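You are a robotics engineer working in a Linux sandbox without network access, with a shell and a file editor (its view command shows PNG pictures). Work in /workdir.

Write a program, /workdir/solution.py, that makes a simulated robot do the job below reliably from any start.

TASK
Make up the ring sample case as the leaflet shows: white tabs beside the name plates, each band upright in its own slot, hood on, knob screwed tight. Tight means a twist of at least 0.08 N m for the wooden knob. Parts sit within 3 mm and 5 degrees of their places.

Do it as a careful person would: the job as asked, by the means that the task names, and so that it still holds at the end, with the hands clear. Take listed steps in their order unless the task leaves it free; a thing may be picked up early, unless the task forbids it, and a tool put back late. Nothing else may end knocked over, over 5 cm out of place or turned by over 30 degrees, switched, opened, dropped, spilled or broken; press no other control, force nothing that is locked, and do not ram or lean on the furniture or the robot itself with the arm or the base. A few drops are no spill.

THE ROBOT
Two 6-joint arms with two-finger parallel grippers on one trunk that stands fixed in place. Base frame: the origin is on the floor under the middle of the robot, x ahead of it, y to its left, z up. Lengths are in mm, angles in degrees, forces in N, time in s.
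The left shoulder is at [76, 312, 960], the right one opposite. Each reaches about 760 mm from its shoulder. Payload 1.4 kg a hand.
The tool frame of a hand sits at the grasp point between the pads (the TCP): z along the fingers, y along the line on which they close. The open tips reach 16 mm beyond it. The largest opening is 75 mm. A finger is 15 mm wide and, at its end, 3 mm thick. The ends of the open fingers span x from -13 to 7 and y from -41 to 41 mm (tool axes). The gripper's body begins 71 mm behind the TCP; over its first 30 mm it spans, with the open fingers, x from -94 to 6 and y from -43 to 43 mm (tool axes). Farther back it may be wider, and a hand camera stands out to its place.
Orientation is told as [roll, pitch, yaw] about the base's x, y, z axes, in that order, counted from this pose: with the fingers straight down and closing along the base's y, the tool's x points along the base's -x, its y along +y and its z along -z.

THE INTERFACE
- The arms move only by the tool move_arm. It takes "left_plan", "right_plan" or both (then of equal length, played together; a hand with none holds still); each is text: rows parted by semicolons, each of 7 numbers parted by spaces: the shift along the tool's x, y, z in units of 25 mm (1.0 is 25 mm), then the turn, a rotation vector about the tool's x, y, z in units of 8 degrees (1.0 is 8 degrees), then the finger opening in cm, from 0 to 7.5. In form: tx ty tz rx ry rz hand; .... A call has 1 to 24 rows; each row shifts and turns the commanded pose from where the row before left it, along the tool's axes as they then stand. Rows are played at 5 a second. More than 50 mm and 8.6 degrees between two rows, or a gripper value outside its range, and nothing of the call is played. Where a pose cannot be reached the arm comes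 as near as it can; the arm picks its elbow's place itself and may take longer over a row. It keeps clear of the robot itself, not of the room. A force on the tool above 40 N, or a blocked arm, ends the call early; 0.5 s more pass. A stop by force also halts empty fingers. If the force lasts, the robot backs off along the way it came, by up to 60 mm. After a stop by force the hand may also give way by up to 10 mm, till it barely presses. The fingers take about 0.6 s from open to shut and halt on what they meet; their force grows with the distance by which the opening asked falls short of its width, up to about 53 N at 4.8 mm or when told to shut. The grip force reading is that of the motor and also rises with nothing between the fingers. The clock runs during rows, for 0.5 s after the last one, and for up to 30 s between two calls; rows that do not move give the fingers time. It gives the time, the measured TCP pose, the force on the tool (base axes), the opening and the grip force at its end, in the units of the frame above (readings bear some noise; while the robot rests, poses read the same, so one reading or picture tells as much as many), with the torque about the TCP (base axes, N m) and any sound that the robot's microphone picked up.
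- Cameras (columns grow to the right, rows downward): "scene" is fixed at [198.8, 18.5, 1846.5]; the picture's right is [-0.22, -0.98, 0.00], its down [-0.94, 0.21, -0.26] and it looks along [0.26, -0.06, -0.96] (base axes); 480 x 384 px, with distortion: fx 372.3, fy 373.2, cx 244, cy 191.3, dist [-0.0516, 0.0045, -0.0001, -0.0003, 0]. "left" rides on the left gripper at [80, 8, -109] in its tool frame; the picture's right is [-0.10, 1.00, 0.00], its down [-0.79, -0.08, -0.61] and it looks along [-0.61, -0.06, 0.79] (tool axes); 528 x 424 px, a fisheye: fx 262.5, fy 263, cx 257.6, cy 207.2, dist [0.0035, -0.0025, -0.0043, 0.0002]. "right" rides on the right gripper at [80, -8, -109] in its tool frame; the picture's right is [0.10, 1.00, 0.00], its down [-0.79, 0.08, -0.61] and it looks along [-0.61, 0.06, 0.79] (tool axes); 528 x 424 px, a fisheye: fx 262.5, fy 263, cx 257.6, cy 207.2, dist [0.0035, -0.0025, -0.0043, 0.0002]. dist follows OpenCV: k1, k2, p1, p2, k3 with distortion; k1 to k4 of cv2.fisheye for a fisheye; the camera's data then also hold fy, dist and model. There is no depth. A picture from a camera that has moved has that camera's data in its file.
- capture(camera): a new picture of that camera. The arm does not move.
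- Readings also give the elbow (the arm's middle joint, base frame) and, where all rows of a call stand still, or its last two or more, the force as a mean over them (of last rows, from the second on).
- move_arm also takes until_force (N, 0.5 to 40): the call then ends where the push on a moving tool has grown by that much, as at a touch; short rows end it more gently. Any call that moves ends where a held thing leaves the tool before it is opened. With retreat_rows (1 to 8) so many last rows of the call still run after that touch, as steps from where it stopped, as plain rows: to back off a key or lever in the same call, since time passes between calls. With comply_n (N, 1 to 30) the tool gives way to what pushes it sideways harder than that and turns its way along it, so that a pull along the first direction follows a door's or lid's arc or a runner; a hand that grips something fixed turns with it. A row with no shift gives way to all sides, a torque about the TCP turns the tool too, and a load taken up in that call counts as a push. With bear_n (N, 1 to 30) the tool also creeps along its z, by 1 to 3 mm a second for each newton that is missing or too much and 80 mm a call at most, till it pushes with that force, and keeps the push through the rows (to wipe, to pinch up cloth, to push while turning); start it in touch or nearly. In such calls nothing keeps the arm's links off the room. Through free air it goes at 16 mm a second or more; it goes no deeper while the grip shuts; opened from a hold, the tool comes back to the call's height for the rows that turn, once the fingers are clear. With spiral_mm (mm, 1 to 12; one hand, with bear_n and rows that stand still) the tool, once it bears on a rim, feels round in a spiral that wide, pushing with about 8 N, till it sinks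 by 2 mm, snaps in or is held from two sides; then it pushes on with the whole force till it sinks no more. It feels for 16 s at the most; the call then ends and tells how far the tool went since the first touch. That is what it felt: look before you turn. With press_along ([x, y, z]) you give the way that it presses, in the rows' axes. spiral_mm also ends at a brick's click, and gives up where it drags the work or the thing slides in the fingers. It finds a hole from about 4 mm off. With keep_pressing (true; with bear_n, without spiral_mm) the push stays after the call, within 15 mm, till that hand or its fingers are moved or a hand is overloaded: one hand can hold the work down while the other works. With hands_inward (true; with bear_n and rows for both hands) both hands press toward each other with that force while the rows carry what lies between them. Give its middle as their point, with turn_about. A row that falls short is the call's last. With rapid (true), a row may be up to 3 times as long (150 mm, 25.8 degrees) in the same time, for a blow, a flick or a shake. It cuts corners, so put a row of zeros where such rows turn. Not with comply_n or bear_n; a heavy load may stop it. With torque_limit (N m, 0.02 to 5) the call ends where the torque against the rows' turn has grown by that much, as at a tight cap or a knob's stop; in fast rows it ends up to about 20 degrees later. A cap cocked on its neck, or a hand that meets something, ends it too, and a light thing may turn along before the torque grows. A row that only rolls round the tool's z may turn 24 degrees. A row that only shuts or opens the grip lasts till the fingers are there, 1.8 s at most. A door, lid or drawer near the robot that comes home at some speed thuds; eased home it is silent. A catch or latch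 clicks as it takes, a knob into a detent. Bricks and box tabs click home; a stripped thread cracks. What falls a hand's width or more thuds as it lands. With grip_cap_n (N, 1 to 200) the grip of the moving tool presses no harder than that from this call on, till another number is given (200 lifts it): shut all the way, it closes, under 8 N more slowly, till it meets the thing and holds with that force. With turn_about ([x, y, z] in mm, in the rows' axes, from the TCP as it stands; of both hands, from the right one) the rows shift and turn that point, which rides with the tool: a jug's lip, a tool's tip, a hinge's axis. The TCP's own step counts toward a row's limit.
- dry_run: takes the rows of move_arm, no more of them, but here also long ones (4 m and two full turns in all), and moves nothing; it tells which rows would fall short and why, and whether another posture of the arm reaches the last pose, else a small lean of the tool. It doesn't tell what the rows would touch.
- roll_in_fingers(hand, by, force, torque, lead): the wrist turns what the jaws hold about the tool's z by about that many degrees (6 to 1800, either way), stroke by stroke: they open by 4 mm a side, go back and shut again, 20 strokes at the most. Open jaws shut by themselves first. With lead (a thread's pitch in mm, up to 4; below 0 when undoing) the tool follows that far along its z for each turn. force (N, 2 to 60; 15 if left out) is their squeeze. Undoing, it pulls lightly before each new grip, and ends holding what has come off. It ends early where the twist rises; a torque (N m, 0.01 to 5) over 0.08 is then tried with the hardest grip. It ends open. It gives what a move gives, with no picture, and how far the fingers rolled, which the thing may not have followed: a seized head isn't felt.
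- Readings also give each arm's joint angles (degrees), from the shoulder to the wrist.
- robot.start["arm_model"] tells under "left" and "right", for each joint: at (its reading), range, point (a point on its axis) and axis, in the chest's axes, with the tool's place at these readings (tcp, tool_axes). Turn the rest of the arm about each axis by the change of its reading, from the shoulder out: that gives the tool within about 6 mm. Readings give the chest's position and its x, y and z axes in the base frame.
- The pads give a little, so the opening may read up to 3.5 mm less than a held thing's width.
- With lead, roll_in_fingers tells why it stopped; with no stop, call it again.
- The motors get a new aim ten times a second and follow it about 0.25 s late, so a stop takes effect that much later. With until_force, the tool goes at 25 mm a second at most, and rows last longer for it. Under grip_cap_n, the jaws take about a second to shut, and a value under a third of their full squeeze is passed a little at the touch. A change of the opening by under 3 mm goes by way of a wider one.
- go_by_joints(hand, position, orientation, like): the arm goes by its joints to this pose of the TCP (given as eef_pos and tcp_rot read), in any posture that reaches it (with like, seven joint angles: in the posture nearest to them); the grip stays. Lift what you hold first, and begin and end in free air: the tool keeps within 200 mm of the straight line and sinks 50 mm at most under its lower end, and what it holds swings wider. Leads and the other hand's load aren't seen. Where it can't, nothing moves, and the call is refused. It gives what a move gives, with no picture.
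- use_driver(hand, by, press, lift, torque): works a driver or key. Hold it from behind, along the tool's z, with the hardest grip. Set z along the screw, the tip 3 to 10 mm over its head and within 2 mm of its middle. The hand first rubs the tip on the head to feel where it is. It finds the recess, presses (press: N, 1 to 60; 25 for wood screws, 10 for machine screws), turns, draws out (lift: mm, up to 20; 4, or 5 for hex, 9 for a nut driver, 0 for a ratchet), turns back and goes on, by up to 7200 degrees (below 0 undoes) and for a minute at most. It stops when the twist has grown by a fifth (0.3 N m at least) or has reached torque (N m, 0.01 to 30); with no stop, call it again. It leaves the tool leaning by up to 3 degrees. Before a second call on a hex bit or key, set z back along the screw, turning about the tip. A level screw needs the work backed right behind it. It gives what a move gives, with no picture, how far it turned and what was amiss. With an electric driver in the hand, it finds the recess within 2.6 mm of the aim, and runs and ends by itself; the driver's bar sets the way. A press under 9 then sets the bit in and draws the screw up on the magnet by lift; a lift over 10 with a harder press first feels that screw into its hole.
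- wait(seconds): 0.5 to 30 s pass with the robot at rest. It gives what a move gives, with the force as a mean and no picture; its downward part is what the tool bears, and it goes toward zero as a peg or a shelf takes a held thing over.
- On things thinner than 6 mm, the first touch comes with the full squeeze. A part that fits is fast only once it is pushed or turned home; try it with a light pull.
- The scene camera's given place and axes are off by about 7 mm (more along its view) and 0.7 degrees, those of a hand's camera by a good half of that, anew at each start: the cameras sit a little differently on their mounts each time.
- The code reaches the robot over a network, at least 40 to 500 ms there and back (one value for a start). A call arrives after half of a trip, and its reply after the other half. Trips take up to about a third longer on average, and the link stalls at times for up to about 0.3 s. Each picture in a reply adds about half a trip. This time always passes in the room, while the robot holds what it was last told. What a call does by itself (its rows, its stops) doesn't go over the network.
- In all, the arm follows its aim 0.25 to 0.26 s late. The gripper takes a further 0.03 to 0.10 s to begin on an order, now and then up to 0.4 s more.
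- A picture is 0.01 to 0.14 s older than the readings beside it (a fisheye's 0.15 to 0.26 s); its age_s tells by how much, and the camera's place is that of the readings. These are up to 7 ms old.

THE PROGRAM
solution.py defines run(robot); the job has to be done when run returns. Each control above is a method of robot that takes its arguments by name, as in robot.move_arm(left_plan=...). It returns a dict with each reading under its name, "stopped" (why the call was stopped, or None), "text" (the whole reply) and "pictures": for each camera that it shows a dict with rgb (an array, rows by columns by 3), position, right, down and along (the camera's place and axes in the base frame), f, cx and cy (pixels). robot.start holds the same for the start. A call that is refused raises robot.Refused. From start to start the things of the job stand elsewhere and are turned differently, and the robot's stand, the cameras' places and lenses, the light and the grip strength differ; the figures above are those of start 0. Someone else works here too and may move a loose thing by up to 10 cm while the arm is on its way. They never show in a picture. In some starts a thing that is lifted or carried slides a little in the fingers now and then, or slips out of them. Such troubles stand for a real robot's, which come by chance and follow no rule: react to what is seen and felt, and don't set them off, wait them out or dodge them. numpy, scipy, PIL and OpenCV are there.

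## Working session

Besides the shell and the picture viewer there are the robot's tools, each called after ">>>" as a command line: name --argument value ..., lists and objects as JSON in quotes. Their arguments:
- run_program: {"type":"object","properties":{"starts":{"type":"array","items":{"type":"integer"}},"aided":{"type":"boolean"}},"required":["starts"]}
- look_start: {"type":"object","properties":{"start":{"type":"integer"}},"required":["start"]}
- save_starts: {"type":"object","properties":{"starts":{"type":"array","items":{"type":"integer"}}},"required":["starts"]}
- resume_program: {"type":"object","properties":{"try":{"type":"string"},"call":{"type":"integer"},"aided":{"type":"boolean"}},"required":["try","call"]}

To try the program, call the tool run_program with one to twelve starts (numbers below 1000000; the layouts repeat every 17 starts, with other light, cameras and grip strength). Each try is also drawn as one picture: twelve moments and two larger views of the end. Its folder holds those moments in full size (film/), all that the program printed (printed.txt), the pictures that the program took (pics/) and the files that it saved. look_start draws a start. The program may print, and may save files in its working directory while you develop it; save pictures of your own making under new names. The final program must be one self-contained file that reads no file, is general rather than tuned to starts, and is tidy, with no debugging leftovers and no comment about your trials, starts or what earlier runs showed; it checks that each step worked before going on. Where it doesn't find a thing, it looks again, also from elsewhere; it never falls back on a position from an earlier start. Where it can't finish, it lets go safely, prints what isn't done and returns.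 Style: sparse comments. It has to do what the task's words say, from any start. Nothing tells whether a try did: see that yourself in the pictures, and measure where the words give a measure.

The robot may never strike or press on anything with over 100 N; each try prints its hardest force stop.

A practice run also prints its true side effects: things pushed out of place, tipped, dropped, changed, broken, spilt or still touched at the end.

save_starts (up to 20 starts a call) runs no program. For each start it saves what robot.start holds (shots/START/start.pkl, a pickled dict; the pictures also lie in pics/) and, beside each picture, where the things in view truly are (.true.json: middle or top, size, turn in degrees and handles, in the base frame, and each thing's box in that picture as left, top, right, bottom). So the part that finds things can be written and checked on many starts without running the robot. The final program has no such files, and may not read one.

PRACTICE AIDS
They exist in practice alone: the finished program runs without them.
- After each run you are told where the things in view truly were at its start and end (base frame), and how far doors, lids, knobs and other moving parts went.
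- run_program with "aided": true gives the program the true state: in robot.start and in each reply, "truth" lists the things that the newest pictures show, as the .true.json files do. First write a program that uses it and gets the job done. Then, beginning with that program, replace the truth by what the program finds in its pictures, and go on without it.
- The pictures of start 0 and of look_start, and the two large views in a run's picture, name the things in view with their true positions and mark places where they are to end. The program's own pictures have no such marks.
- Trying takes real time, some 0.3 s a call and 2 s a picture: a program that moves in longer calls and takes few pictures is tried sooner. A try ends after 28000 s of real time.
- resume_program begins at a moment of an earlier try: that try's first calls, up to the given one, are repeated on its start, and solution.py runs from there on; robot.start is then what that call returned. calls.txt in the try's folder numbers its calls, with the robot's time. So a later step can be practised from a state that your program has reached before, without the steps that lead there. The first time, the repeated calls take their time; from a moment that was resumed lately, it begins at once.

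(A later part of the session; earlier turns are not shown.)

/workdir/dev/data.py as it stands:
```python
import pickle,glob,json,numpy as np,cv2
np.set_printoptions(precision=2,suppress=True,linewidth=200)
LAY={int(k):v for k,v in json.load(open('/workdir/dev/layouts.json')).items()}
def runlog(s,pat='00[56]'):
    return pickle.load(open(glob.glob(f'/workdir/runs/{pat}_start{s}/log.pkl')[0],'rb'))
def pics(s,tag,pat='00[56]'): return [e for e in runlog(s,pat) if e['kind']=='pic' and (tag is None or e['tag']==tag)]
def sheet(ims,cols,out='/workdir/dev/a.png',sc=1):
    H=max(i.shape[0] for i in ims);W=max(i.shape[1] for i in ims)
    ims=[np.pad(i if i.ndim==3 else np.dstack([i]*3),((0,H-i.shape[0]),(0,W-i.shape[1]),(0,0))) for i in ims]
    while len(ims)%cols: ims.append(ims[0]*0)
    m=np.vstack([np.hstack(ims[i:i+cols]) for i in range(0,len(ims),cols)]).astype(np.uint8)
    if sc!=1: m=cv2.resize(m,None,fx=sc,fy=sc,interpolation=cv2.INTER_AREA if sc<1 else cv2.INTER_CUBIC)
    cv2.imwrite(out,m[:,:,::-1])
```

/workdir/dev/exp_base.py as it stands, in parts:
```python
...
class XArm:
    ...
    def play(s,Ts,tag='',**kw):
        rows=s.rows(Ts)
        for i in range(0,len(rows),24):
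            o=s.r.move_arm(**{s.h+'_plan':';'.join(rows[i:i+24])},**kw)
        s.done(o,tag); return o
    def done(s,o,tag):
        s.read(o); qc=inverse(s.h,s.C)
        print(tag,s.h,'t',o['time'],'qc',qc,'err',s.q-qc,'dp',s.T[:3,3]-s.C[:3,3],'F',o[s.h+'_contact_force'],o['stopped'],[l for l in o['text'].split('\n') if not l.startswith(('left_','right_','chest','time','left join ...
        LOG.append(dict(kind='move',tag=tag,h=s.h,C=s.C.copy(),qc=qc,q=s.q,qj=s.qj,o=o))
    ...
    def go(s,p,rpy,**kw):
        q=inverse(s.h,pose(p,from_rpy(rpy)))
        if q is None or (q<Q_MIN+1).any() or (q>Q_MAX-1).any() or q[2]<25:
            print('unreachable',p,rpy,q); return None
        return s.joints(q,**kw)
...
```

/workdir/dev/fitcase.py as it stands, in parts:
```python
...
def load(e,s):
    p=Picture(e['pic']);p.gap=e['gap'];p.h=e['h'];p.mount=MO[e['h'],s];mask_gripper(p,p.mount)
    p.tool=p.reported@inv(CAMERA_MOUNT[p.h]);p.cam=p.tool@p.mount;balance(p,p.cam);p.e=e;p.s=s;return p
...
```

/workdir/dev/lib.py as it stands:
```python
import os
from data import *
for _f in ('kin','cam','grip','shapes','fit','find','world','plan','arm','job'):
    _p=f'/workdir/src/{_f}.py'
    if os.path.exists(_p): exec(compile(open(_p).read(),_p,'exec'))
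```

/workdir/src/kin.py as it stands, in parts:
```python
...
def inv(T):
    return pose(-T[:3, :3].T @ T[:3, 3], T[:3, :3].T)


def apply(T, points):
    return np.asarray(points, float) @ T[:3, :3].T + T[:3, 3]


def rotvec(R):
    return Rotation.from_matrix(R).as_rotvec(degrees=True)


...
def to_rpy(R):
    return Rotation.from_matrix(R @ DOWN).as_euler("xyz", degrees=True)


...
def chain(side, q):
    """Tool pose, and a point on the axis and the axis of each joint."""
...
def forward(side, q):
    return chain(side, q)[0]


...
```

```bash
cd /workdir/dev && cat > an4.py <<'E'
from fitcase import *
def torques(h,q):
    T,P,A=chain(h,q)
    ms=[((P[1]+P[2])/2,1.4,1),((P[2]+P[3])/2,1.0,2),((P[3]+P[4])/2,.5,3),(P[4],.4,4),(apply(T,[-35,0,-100]),.7,5)]
    return np.array([sum(m*np.cross(c-P[j],[0,0,-9.81e-3])@A[j] for c,m,l in ms if l>=j) for j in range(6)])
for pat,s in [('007',22),('007',25),('008',19),('008',21),('008',25)]:
  Lg=runlog(s,pat)
  for h in ('left','right'):
    M=[e for e in Lg if e['kind']=='move' and e['h']==h];X=[]
    for a,b,c in zip(M,M[1:],M[2:]):
        if c['tag']=='wait': X.append((c['q']-a['q'],c['qc']-c['q'],torques(h,c['q']),c['q']-b['q']))
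    if len(X)<10: continue
    X=np.array(X);print(pat,s,h,len(X))
    for j in range(6):
        d,e,t,cr=X[abs(X[:,0,j])>.5][:,:,j].T;sg=np.sign(d)
        A=np.stack([sg,sg*abs(t),t,sg*np.log(abs(d)/10)],1);c=np.linalg.solve(A.T@A+np.eye(4)*.01,A.T@e)
        print('  ',j,len(d),np.round(c,3).tolist(),'res %.2f'%(e-A@c).std(),'t %.1f..%.1f'%(t.min(),t.max()),'late',np.percentile(cr*sg,[10,50,90]))
E
OMP_NUM_THREADS=1 python3 an4.py
```

```text
007 22 left 73
   0 37 [0.195, 0.0, 0.0, -0.024] res 0.12 t 0.0..0.0 late [0.01 0.07 0.24]
   1 29 [0.488, 0.083, -0.023, -0.023] res 0.20 t 5.4..11.7 late [0.01 0.1  0.25]
   2 36 [1.725, -0.199, -0.044, 0.03] res 0.24 t 4.4..5.4 late [-0.01  0.18  0.51]
   3 37 [0.424, 0.859, 0.249, -0.017] res 0.21 t -0.2..0.5 late [0.09 0.48 1.15]
   4 34 [0.5, 0.641, -0.089, 0.062] res 0.13 t -0.1..0.1 late [0.04 0.48 0.96]
   5 36 [0.654, 0.428, -0.926, 0.032] res 0.12 t -0.0..0.0 late [0.47 1.82 2.3 ]
007 22 right 31
   0 30 [0.234, 0.0, 0.0, -0.034] res 0.09 t 0.0..0.0 late [0.   0.04 0.15]
   1 28 [-0.228, 0.155, -0.006, -0.046] res 0.20 t 5.4..12.5 late [-0.03  0.12  0.2 ]
   2 29 [1.108, -0.042, -0.105, 0.108] res 0.33 t 4.3..5.4 late [-0.01  0.2   0.43]
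   3 29 [0.815, -0.367, 0.415, 0.107] res 0.25 t -0.2..0.4 late [0.09 0.54 1.37]
   4 27 [0.612, 0.657, -1.139, -0.019] res 0.13 t -0.1..0.1 late [0.12 0.44 0.96]
   5 31 [0.443, -0.264, -0.605, 0.05] res 0.11 t -0.0..0.0 late [0.86 2.11 2.46]
007 25 left 73
   0 36 [0.204, 0.0, 0.0, -0.023] res 0.15 t 0.0..0.0 late [-0.    0.05  0.13]
   1 32 [-0.455, 0.178, 0.0, 0.003] res 0.23 t 5.2..12.1 late [0.02 0.09 0.26]
   2 34 [0.725, 0.0, -0.103, 0.084] res 0.47 t 4.4..5.3 late [0.02 0.14 0.51]
   3 37 [0.302, 0.929, -0.128, -0.049] res 0.33 t -0.3..0.4 late [0.12 0.47 1.46]
   4 32 [0.574, 0.548, -0.959, -0.011] res 0.10 t -0.1..0.1 late [0.07 0.48 1.2 ]
   5 37 [0.573, -0.068, -0.502, -0.004] res 0.15 t -0.0..0.0 late [0.5  1.31 2.15]
008 19 left 12
   0 12 [0.441, 0.0, 0.0, 0.078] res 0.19 t 0.0..0.0 late [-0.03  0.1   0.25]
   1 11 [0.494, 0.08, -0.016, 0.128] res 0.20 t 3.8..7.9 late [0.01 0.04 0.31]
   2 10 [-1.546, 0.532, -0.049, -0.028] res 0.33 t 3.9..5.4 late [0.01 0.08 0.26]
   3 9 [0.569, 0.205, -0.617, -0.063] res 0.08 t -0.1..0.4 late [-0.02  0.6   1.14]
   4 10 [0.761, 0.02, -0.019, 0.168] res 0.15 t -0.2..0.0 late [0.1  0.29 0.58]
   5 12 [0.627, 0.792, -0.957, 0.008] res 0.22 t -0.0..0.0 late [0.67 1.82 2.11]
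008 19 right 12
   0 11 [0.319, 0.0, 0.0, 0.027] res 0.10 t 0.0..0.0 late [0.02 0.18 0.31]
   1 11 [0.579, 0.078, -0.02, -0.009] res 0.17 t 2.9..11.9 late [0.01 0.13 0.31]
   2 11 [0.557, 0.074, -0.029, -0.056] res 0.22 t 4.2..5.4 late [-0.02  0.18  0.46]
   3 9 [0.846, 0.267, -0.015, -0.129] res 0.16 t 0.0..0.4 late [0.19 0.91 2.29]
   4 12 [0.495, 1.102, 0.074, -0.017] res 0.12 t -0.0..0.2 late [0.06 0.36 0.81]
   5 12 [0.518, -1.937, -2.093, 0.073] res 0.27 t -0.0..0.0 late [0.12 0.99 2.03]
008 21 left 17
   0 17 [0.355, 0.0, 0.0, -0.015] res 0.17 t 0.0..0.0 late [0.01 0.05 0.28]
   1 15 [-0.078, 0.147, -0.034, -0.023] res 0.14 t 4.9..13.0 late [0.01 0.08 0.2 ]
   2 15 [0.005, 0.169, -0.027, 0.062] res 0.27 t 4.0..5.5 late [-0.05  0.16  0.33]
   3 16 [0.364, 0.957, 0.558, 0.142] res 0.22 t -0.0..0.5 late [0.12 0.46 1.11]
   4 14 [0.597, 0.508, -0.676, 0.136] res 0.09 t -0.1..0.1 late [0.01 0.23 0.37]
   5 17 [0.377, 0.22, -0.221, 0.104] res 0.12 t -0.0..0.0 late [0.8  1.78 2.1 ]
008 21 right 16
   0 15 [0.436, 0.0, 0.0, -0.139] res 0.14 t 0.0..0.0 late [0.02 0.06 0.26]
   1 13 [0.037, 0.125, -0.026, 0.027] res 0.17 t 4.8..13.1 late [0.01 0.12 0.26]
   2 14 [1.28, -0.109, -0.008, 0.046] res 0.29 t 4.6..5.5 late [0.02 0.21 0.34]
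   3 13 [0.311, 0.932, 0.072, -0.091] res 0.18 t 0.2..0.5 late [0.16 0.43 1.09]
   4 14 [0.63, 0.609, -0.258, 0.043] res 0.14 t -0.1..0.1 late [-0.    0.15  0.36]
   5 16 [0.382, 0.085, -0.085, 0.085] res 0.11 t -0.0..0.0 late [0.97 1.97 2.23]
008 25 left 12
   0 12 [0.089, 0.0, 0.0, -0.106] res 0.28 t 0.0..0.0 late [0.   0.07 0.4 ]
   1 10 [-0.118, 0.163, -0.03, 0.048] res 0.22 t 4.8..9.5 late [-0.02  0.11  0.3 ]
   2 10 [-0.014, 0.163, -0.074, -0.004] res 0.12 t 4.1..5.4 late [-0.03  0.11  0.5 ]
   3 11 [0.571, -1.113, -0.16, -0.107] res 0.23 t -0.0..0.5 late [0.07 0.49 1.29]
   4 12 [0.647, 0.14, -0.676, 0.066] res 0.09 t -0.1..0.1 late [-0.01  0.09  0.44]
   5 12 [0.214, -0.184, 0.175, 0.164] res 0.21 t -0.0..0.0 late [0.78 1.92 2.16]
008 25 right 16
   0 16 [0.093, 0.0, 0.0, -0.08] res 0.17 t 0.0..0.0 late [0.   0.04 0.3 ]
   1 13 [0.822, 0.03, -0.019, -0.098] res 0.28 t 4.9..13.7 late [-0.05  0.05  0.23]
   2 15 [2.593, -0.371, 0.023, -0.231] res 0.42 t 4.5..5.7 late [-0.26  0.12  0.26]
   3 14 [0.803, -0.34, -0.906, -0.034] res 0.23 t 0.1..0.6 late [0.13 0.29 1.93]
   4 16 [0.605, 1.266, -0.075, 0.15] res 0.12 t -0.1..0.2 late [0.03 0.18 0.49]
   5 16 [0.513, 0.812, -1.103, 0.006] res 0.18 t -0.0..0.0 late [0.55 1.77 2.09]
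```

```bash
cd /workdir && cat > dev/e6.py <<'E'
def main(robot):
    import contextlib
    with contextlib.redirect_stdout(open('out.txt','w')):
        main2(robot)
def main2(robot):
    A=XArm(robot,'left');rng=np.random.default_rng(1)
    A.go([420,100,830],[0,0,-40],g=1);A.done(robot.wait(seconds=1.5),'wait')
    d=np.array([.3,1.3,.8,.6,.6,.6]);o=np.array([0,-.2,-.3,0,0,0]);Z=[]
    for hold,mask in ((4,[1,1,1,1,1,1]),(4,[0,0,0,1,1,1]),(1,[1,1,1,1,1,1])):
        q00=A.q.copy()
        for k in range(36):
            q0=A.q.copy();s=np.sign(rng.normal(size=6)+(q00-q0));a=s*(d+rng.uniform(-.2,.6,6)*(1 if hold>1 else 2))*mask
            A.play([forward('left',q0+o+a)]*hold+[forward('left',q0+o+.3*a)])
            Z.append((hold+sum(mask),a,A.q-q0))
    D=[]
    for k in range(14):
        q0=A.q.copy();t=q00+rng.uniform(-.5,.5,6)
        A.play([forward('left',t+o+(-1)**(i//2)*(d+.5)*(1-(i//2)/14)) for i in range(22)]+[forward('left',t+o)])
        D.append((q0-t,A.q-t))
    pickle.dump((Z,D),open('z.pkl','wb'))
E
cat src/kin.py dev/exp_base.py dev/e6.py > solution.py
```

```text
(no output)
```

>>> run_program --starts '[22]' --aided true

```text
start 22: the program crashed; ended at 157 s after 111 calls; force stops 0; side effects: none; picture: runs/009_start22/film.png
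truly, at the start (base frame, mm): wooden case base middle [351.0, 24.0, 750.0], turned 156.0 degrees; blue velvet bar middle [296.0, 236.0, 750.0], turned -84.0 degrees; rose gold name plate middle [562.0, -208.0, 760.0], turned -86.0 degrees; narrow rose gold band middle [455.0, 241.0, 756.0], turned -87.0 degrees; medium rose gold band middle [536.0, 303.0, 756.0], turned -87.0 degrees; wide rose gold band middle [500.0, 185.0, 756.0], turned -87.0 degrees; red velvet bar middle [544.0, 377.0, 750.0], turned 165.0 degrees; yellow gold name plate middle [555.0, -112.0, 760.0], turned -86.0 degrees; narrow yellow gold band middle [542.0, 188.0, 756.0], turned -87.0 degrees; medium yellow gold band middle [497.0, 243.0, 756.0], turned -87.0 degrees; wide yellow gold band middle [452.0, 299.0, 756.0], turned -87.0 degrees; green velvet bar middle [390.0, 296.0, 750.0], turned -79.0 degrees; white gold name plate middle [559.0, -160.0, 760.0], turned -86.0 degrees; narrow white gold band middle [494.0, 301.0, 756.0], turned -87.0 degrees; medium white gold band middle [458.0, 183.0, 756.0], turned -87.0 degrees; wide white gold band middle [539.0, 245.0, 756.0], turned -87.0 degrees
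truly, at the end (base frame, mm): wooden case base middle [351.0, 24.0, 750.0], turned 156.0 degrees; blue velvet bar middle [296.0, 236.0, 750.0], turned -84.0 degrees; rose gold name plate middle [562.0, -208.0, 760.0], turned -86.0 degrees; narrow rose gold band middle [455.0, 241.0, 756.0], turned -87.0 degrees; medium rose gold band middle [536.0, 303.0, 756.0], turned -87.0 degrees; wide rose gold band middle [500.0, 185.0, 756.0], turned -87.0 degrees; red velvet bar middle [544.0, 377.0, 750.0], turned 165.0 degrees; yellow gold name plate middle [555.0, -112.0, 760.0], turned -86.0 degrees; narrow yellow gold band middle [542.0, 188.0, 756.0], turned -87.0 degrees; medium yellow gold band middle [497.0, 243.0, 756.0], turned -87.0 degrees; wide yellow gold band middle [452.0, 299.0, 756.0], turned -87.0 degrees; green velvet bar middle [390.0, 296.0, 750.0], turned -79.0 degrees; white gold name plate middle [559.0, -160.0, 760.0], turned -86.0 degrees; narrow white gold band middle [494.0, 301.0, 756.0], turned -87.0 degrees; medium white gold band middle [458.0, 183.0, 756.0], turned -87.0 degrees; wide white gold band middle [539.0, 245.0, 756.0], turned -87.0 degrees
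Traceback (most recent call last):
  File "solution.py", line 173, in run
    try: main(robot)
         ~~~~^^^^^^^
  File "solution.py", line 178, in main
    main2(robot)
    ~~~~~^^^^^^^
  File "solution.py", line 192, in main2
    A.play([forward('left',t+o+(-1)**(i//2)*(d+.5)*(1-(i//2)/14)) for i in range(22)]+[forward('left',t+o)])
    ~~~~~~^^^^^^^^^^^^^^^^^^^^^^^^^^^^^^^^^^^^^^^^^^^^^^^^^^^^^^^^^^^^^^^^^^^^^^^^^^^^^^^^^^^^^^^^^^^^^^^^^^
  File "solution.py", line 150, in play
    o=s.r.move_arm(**{s.h+'_plan':';'.join(rows[i:i+24])},**kw)
Refused: row 3 steps farther than a row can; nothing moved
```

```bash
cd /workdir/dev && cat > t2.py <<'E'
from data import *
Z,D=pickle.load(open('../runs/009_start22/z.pkl','rb'))
ims=[]
for key in (10,7):
  for part in ((0,1) if key==7 else (0,)):
    z=[x for x in Z if x[0]==key][36*part:36*part+36];a=np.array([x[1] for x in z]);d=np.array([x[2] for x in z])
    for j in range(6):
        im=np.full((240,260,3),255,np.uint8)
        for g in np.arange(-2.5,2.6,.5): cv2.line(im,(int(130+g*50),0),(int(130+g*50),240),(220,220,220));cv2.line(im,(0,int(120-g*120)),(260,int(120-g*120)),(220,220,220))
        cv2.rectangle(im,(0,0),(259,239),(0,0,0))
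        for x,y in zip(a[:,j],d[:,j]): cv2.circle(im,(int(130+x*50),int(120-y*120)),2,(200,0,0),-1)
        ims.append(im)
sheet(ims,6)
D=np.array(D);print(D[:,1].mean(0),D[:,1].std(0),D[:,0].std(0))
E
python3 t2.py
```

```text
Traceback (most recent call last):
  File "/workdir/dev/t2.py", line 2, in <module>
    Z,D=pickle.load(open('../runs/009_start22/z.pkl','rb'))
                    ~~~~^^^^^^^^^^^^^^^^^^^^^^^^^^^^^^^^^^
FileNotFoundError: [Errno 2] No such file or directory: '../runs/009_start22/z.pkl'
```

View /workdir/dev/a.png

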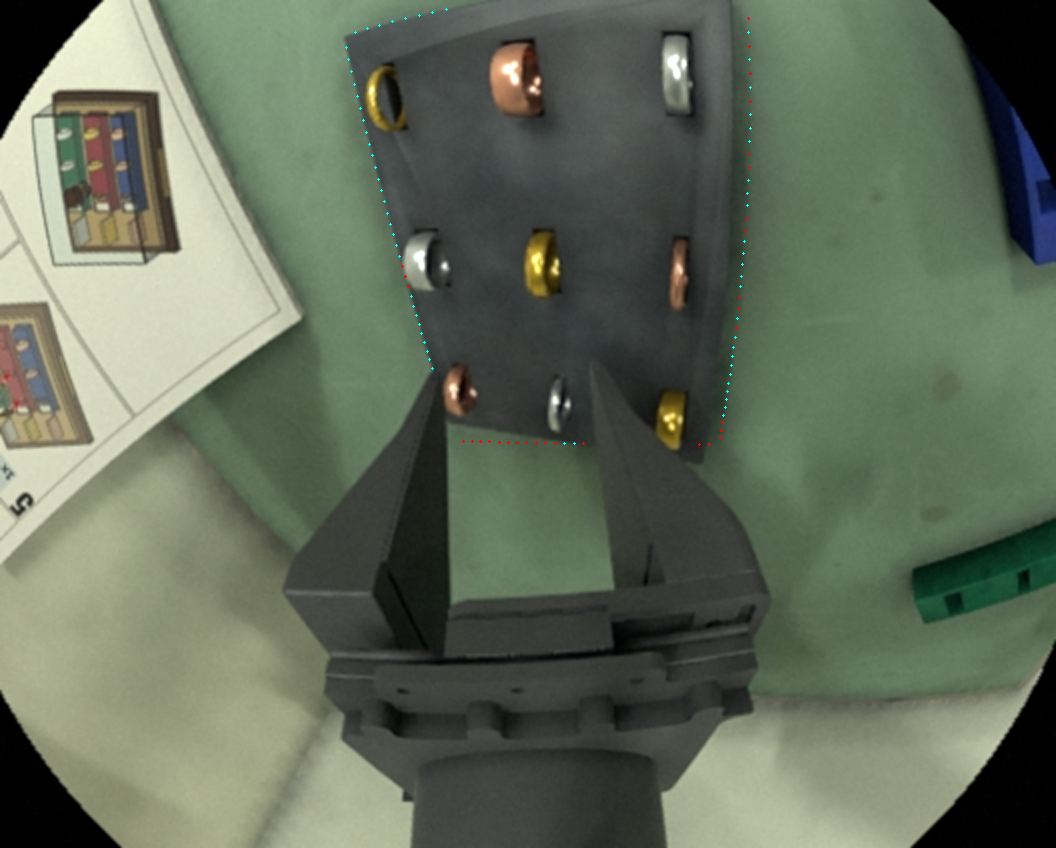

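```bash
cd /workdir/dev && head -c 600 ../runs/009_start22/calls.txt; cat > t2.py <<'E'
from data import *
M=runlog(22,'009');i=[k for k,e in enumerate(M) if e['tag']=='wait'][0];rng=np.random.default_rng(1)
d=np.array([.3,1.3,.8,.6,.6,.6]);Z=[]
for hold,mask in ((4,[1,1,1,1,1,1]),(4,[0,0,0,1,1,1]),(1,[1,1,1,1,1,1])):
    q00=M[i]['q']
    for k in range(36):
        q0=M[i]['q'];s=np.sign(rng.normal(size=6)+(q00-q0));a=s*(d+rng.uniform(-.2,.6,6)*(1 if hold>1 else 2))*mask
        i+=1;Z.append((a,M[i]['q']-q0))
ims=[]
for part in range(3):
    a,d=np.array(Z[36*part:36*part+36]).transpose(1,0,2)
    for j in range(6):
        im=np.full((200,260,3),255,np.uint8)
        for g in np.arange(-2.5,2.6,.5): cv2.line(im,(int(130+g*50),0),(int(130+g*50),240),(220,220,220));cv2.line(im,(0,int(100-g*100)),(260,int(100-g*100)),(220,220,220))
        cv2.rectangle(im,(0,0),(259,199),(0,0,0))
        for k,(x,y) in enumerate(zip(a[:,j],d[:,j])): cv2.circle(im,(int(130+x*50),int(100-y*100)),2,(200,0,0) if x*a[k-1,j]>0 else (0,0,220),-1)
        ims.append(im)
sheet(ims,6)
E
python3 t2.py
```

```text
1 3.9 s move_arm
2 6.0 s wait
3 7.6 s move_arm
4 9.2 s move_arm
5 10.7 s move_arm
6 12.3 s move_arm
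7 13.9 s move_arm
8 15.5 s move_arm
9 17.1 s move_arm
10 18.7 s move_arm
11 20.3 s move_arm
12 21.8 s move_arm
13 23.4 s move_arm
14 25.0 s move_arm
15 26.6 s move_arm
16 28.2 s move_arm
17 29.8 s move_arm
18 31.4 s move_arm
19 32.9 s move_arm
20 34.5 s move_arm
21 36.1 s move_arm
22 37.7 s move_arm
23 39.3 s move_arm
24 40.9 s move_arm
25 42.4 s move_arm
26 44.0 s move_arm
27 45.6 s move_arm
28 47.2 s move_arm
29 48.8 s move_arm
30 50.4 s move_arm
31 52.0 s move_arm
32 53.5 s move_arm
33 55.1 s
```

View /workdir/dev/a.png

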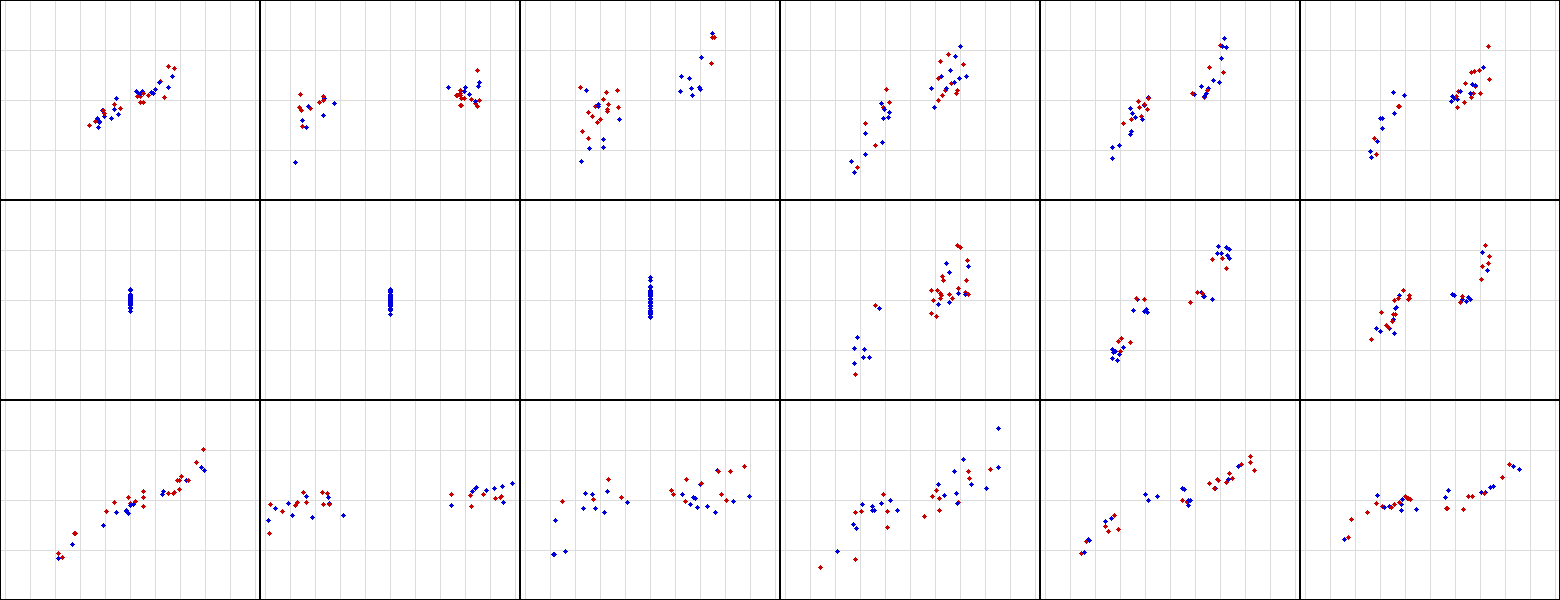

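```bash
cd /workdir/dev && cat > t2.py <<'E'
from lib import *
M=runlog(22,'009')
for e in M[40:54]: print(e['q'],e['qj'],e['o']['left_eef_pos'],forward('left',e['qj'])[:3,3],e['o']['left_tcp_rot'],to_rpy(forward('left',e['qj'])[:3,:3]),e['o']['left_elbow'],e['o']['chest position'])
print(np.std([e['q']-e['qj'] for e in M],0),np.std([e['o']['left_eef_pos']-forward('left',e['qj'])[:3,3] for e in M],0),np.std([e['o']['left_tcp_rot']-to_rpy(forward('left',e['qj'])[:3,:3]) for e in M],0))
print(M[50]['o']['text'])
D=pickle.load(open('fits7.pkl','rb'))
X=np.array([np.append((inv(d['tool'])@d['rep'])[:3,3],rotvec((inv(d['tool'])@d['rep'])[:3,:3])) for d in D if d['s']==22 and d['h']=='left']);print(X.mean(0),X.std(0))
e=pics(22,None,'007')[3]['pic'];print({k:v for k,v in e.items() if k!='rgb'})
E
python3 t2.py
```

```text
[-30.5   44.85  73.86  60.39   0.45 -10.4 ] [-30.5  44.9  73.8  60.4   0.4 -10.4] [418.3, 99.7, 841.2] [418.38  99.47 841.09] [0.6, -0.8, -40.9] [  0.56  -0.81 -40.9 ] [237.9, 195.0, 1147.0] [-0.1, 0.1, 960.3]
[-30.47  44.92  73.68  59.91   0.34 -10.43] [-30.5  44.9  73.8  59.8   0.3 -10.4] [420.7, 98.2, 841.0] [420.4   97.93 840.67] [0.6, -1.4, -40.9] [  0.57  -1.42 -40.9 ] [237.9, 195.0, 1147.0] [-0.1, 0.1, 960.3]
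[-30.37  44.89  73.77  59.86   0.34 -10.23] [-30.4  44.9  73.8  59.9   0.4 -10.2] [420.8, 98.8, 840.9] [420.44  98.91 840.75] [0.6, -1.4, -40.6] [  0.64  -1.31 -40.6 ] [237.9, 196.1, 1146.9] [-0.1, 0.1, 960.3]
[-30.41  44.88  73.78  59.85   0.34 -10.18] [-30.4  44.9  73.8  59.9   0.3 -10.2] [420.6, 98.5, 840.9] [420.29  98.66 840.73] [0.6, -1.4, -40.6] [  0.54  -1.32 -40.6 ] [237.9, 196.1, 1146.9] [-0.1, 0.1, 960.3]
[-30.49  44.82  73.86  59.22  -0.18 -10.2 ] [-30.5  44.8  73.8  59.3  -0.2 -10.2] [421.6, 95.5, 840.6] [421.56  95.39 840.97] [0.2, -2.1, -40.7] [  0.18  -2.1  -40.71] [238.0, 194.9, 1147.0] [-0.1, 0.1, 960.3]
[-30.52  44.86  73.77  59.59   0.29 -10.27] [-30.5  44.9  73.8  59.5   0.3 -10.2] [421.2, 97.1, 840.9] [421.39  97.18 840.48] [0.6, -1.7, -40.8] [  0.61  -1.72 -40.7 ] [238.0, 194.9, 1147.0] [-0.1, 0.1, 960.3]
[-30.5   44.77  73.97  59.98  -0.23 -10.4 ] [-30.5  44.8  73.8  60.1  -0.3 -10.4] [418.4, 97.3, 841.0] [418.61  96.97 841.47] [0.0, -1.3, -40.9] [ -0.06  -1.33 -40.9 ] [238.0, 194.9, 1147.0] [-0.1, 0.1, 960.3]
[-30.5   44.85  73.82  60.08   0.18 -10.39] [-30.5  44.8  73.8  60.1   0.2 -10.4] [419.2, 98.2, 841.1] [419.35  98.22 841.53] [0.4, -1.2, -40.9] [  0.43  -1.24 -40.9 ] [238.0, 194.9, 1147.0] [-0.1, 0.1, 960.3]
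[-30.51  44.81  73.84  59.5    0.06 -10.68] [-30.5  44.8  73.8  59.5   0.  -10.6] [421.2, 96.8, 840.9] [421.33  96.55 841.12] [0.4, -1.8, -41.2] [  0.35  -1.87 -41.11] [238.0, 194.9, 1147.0] [-0.1, 0.1, 960.3]
[-30.57  44.77  73.88  59.48  -0.36 -10.82] [-30.5  44.8  73.8  59.5  -0.4 -10.8] [420.4, 95.5, 841.0] [420.85  95.67 841.07] [0.0, -1.9, -41.4] [ -0.04  -1.94 -41.31] [238.0, 194.9, 1147.0] [-0.1, 0.1, 960.3]
[-30.56  44.84  73.77  59.55   0.05 -10.83] [-30.5  44.8  73.8  59.5   0.  -10.9] [421.2, 96.5, 841.0] [421.48  96.73 841.13] [0.4, -1.8, -41.4] [  0.36  -1.87 -41.41] [238.0, 194.9, 1147.0] [-0.1, 0.1, 960.3]
[-30.47  44.82  73.83  59.41  -0.49 -11.23] [-30.5  44.8  73.8  59.4  -0.5 -11.2] [421.2, 95.8, 840.8] [421.27  95.43 841.  ] [-0.1, -2.0, -41.7] [ -0.1   -2.06 -41.71] [238.0, 194.9, 1147.0] [-0.1, 0.1, 960.3]
[-30.52  44.82  73.85  59.61  -0.04 -11.48] [-30.5  44.8  73.8  59.6   0.  -11.5] [421.0, 97.2, 840.9] [421.43  97.28 841.19] [0.3, -1.7, -42.0] [  0.36  -1.76 -42.01] [238.0, 194.9, 1147.0] [-0.1, 0.1, 960.3]
[-30.54  44.74  73.98  59.44   0.03 -11.46] [-30.5  44.8  73.8  59.6   0.  -11.5] [421.2, 97.2, 840.9] [421.43  97.28 841.19] [0.4, -1.8, -42.0] [  0.36  -1.76 -42.01] [238.0, 194.9, 1147.0] [-0.1, 0.1, 960.3]
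[0.03 0.05 0.08 0.07 0.04 0.04] [0.22 0.26 0.26] [0.04 0.06 0.05]
time: 84.0
left_eef_pos: [421.2, 96.5, 841.0]
left_tcp_rot: [0.4, -1.8, -41.4]
left_contact_force: [0.7, 0.2, -0.8]
left_moment: [-0.04, 0.01, 0.03]
left_finger_gap: 9.8
left_finger_force: 0.1
left_joint angles: [30.5, 44.8, 0.0, 73.8, 59.5, 90.0, -10.9]
left_elbow: [238.0, 194.9, 1147.0]
right_eef_pos: [308.5, -122.7, 990.3]
right_tcp_rot: [0.7, 0.1, 0.5]
right_contact_force: [0.7, 0.2, 0.1]
right_moment: [0.02, -0.03, 0.01]
right_finger_gap: 74.9
right_finger_force: 0.0
right_joint angles: [31.0, 15.2, 0.0, 85.0, 79.5, 89.4, 30.5]
right_elbow: [135.9, -253.9, 1215.1]
left joints allow a turn about the tool's z of: [110.0, -130.0]
chest position: [-0.1, 0.1, 960.3]
chest axes: [[1.0, 0.0, 0.0], [0.0, 1.0, 0.0], [0.0, 0.0, 1.0]]
[  81.08    7.69 -109.9   -28.4   -31.32   91.83] [0.47 0.59 0.19 0.05 0.05 0.03]
{'position': array([298.1,  75.5, 909. ]), 'right': array([0.71, 0.71, 0.02]), 'down': array([ 0.47, -0.49,  0.74]), 'along': array([ 0.53, -0.51, -0.68]), 'f': 262.5, 'cx': 257.6, 'cy': 207.2, 'fy': 263.0, 'dist': array([ 0., -0., -0.,  0.]), 'model': 'fisheye', 'age_s': 0.215}
```

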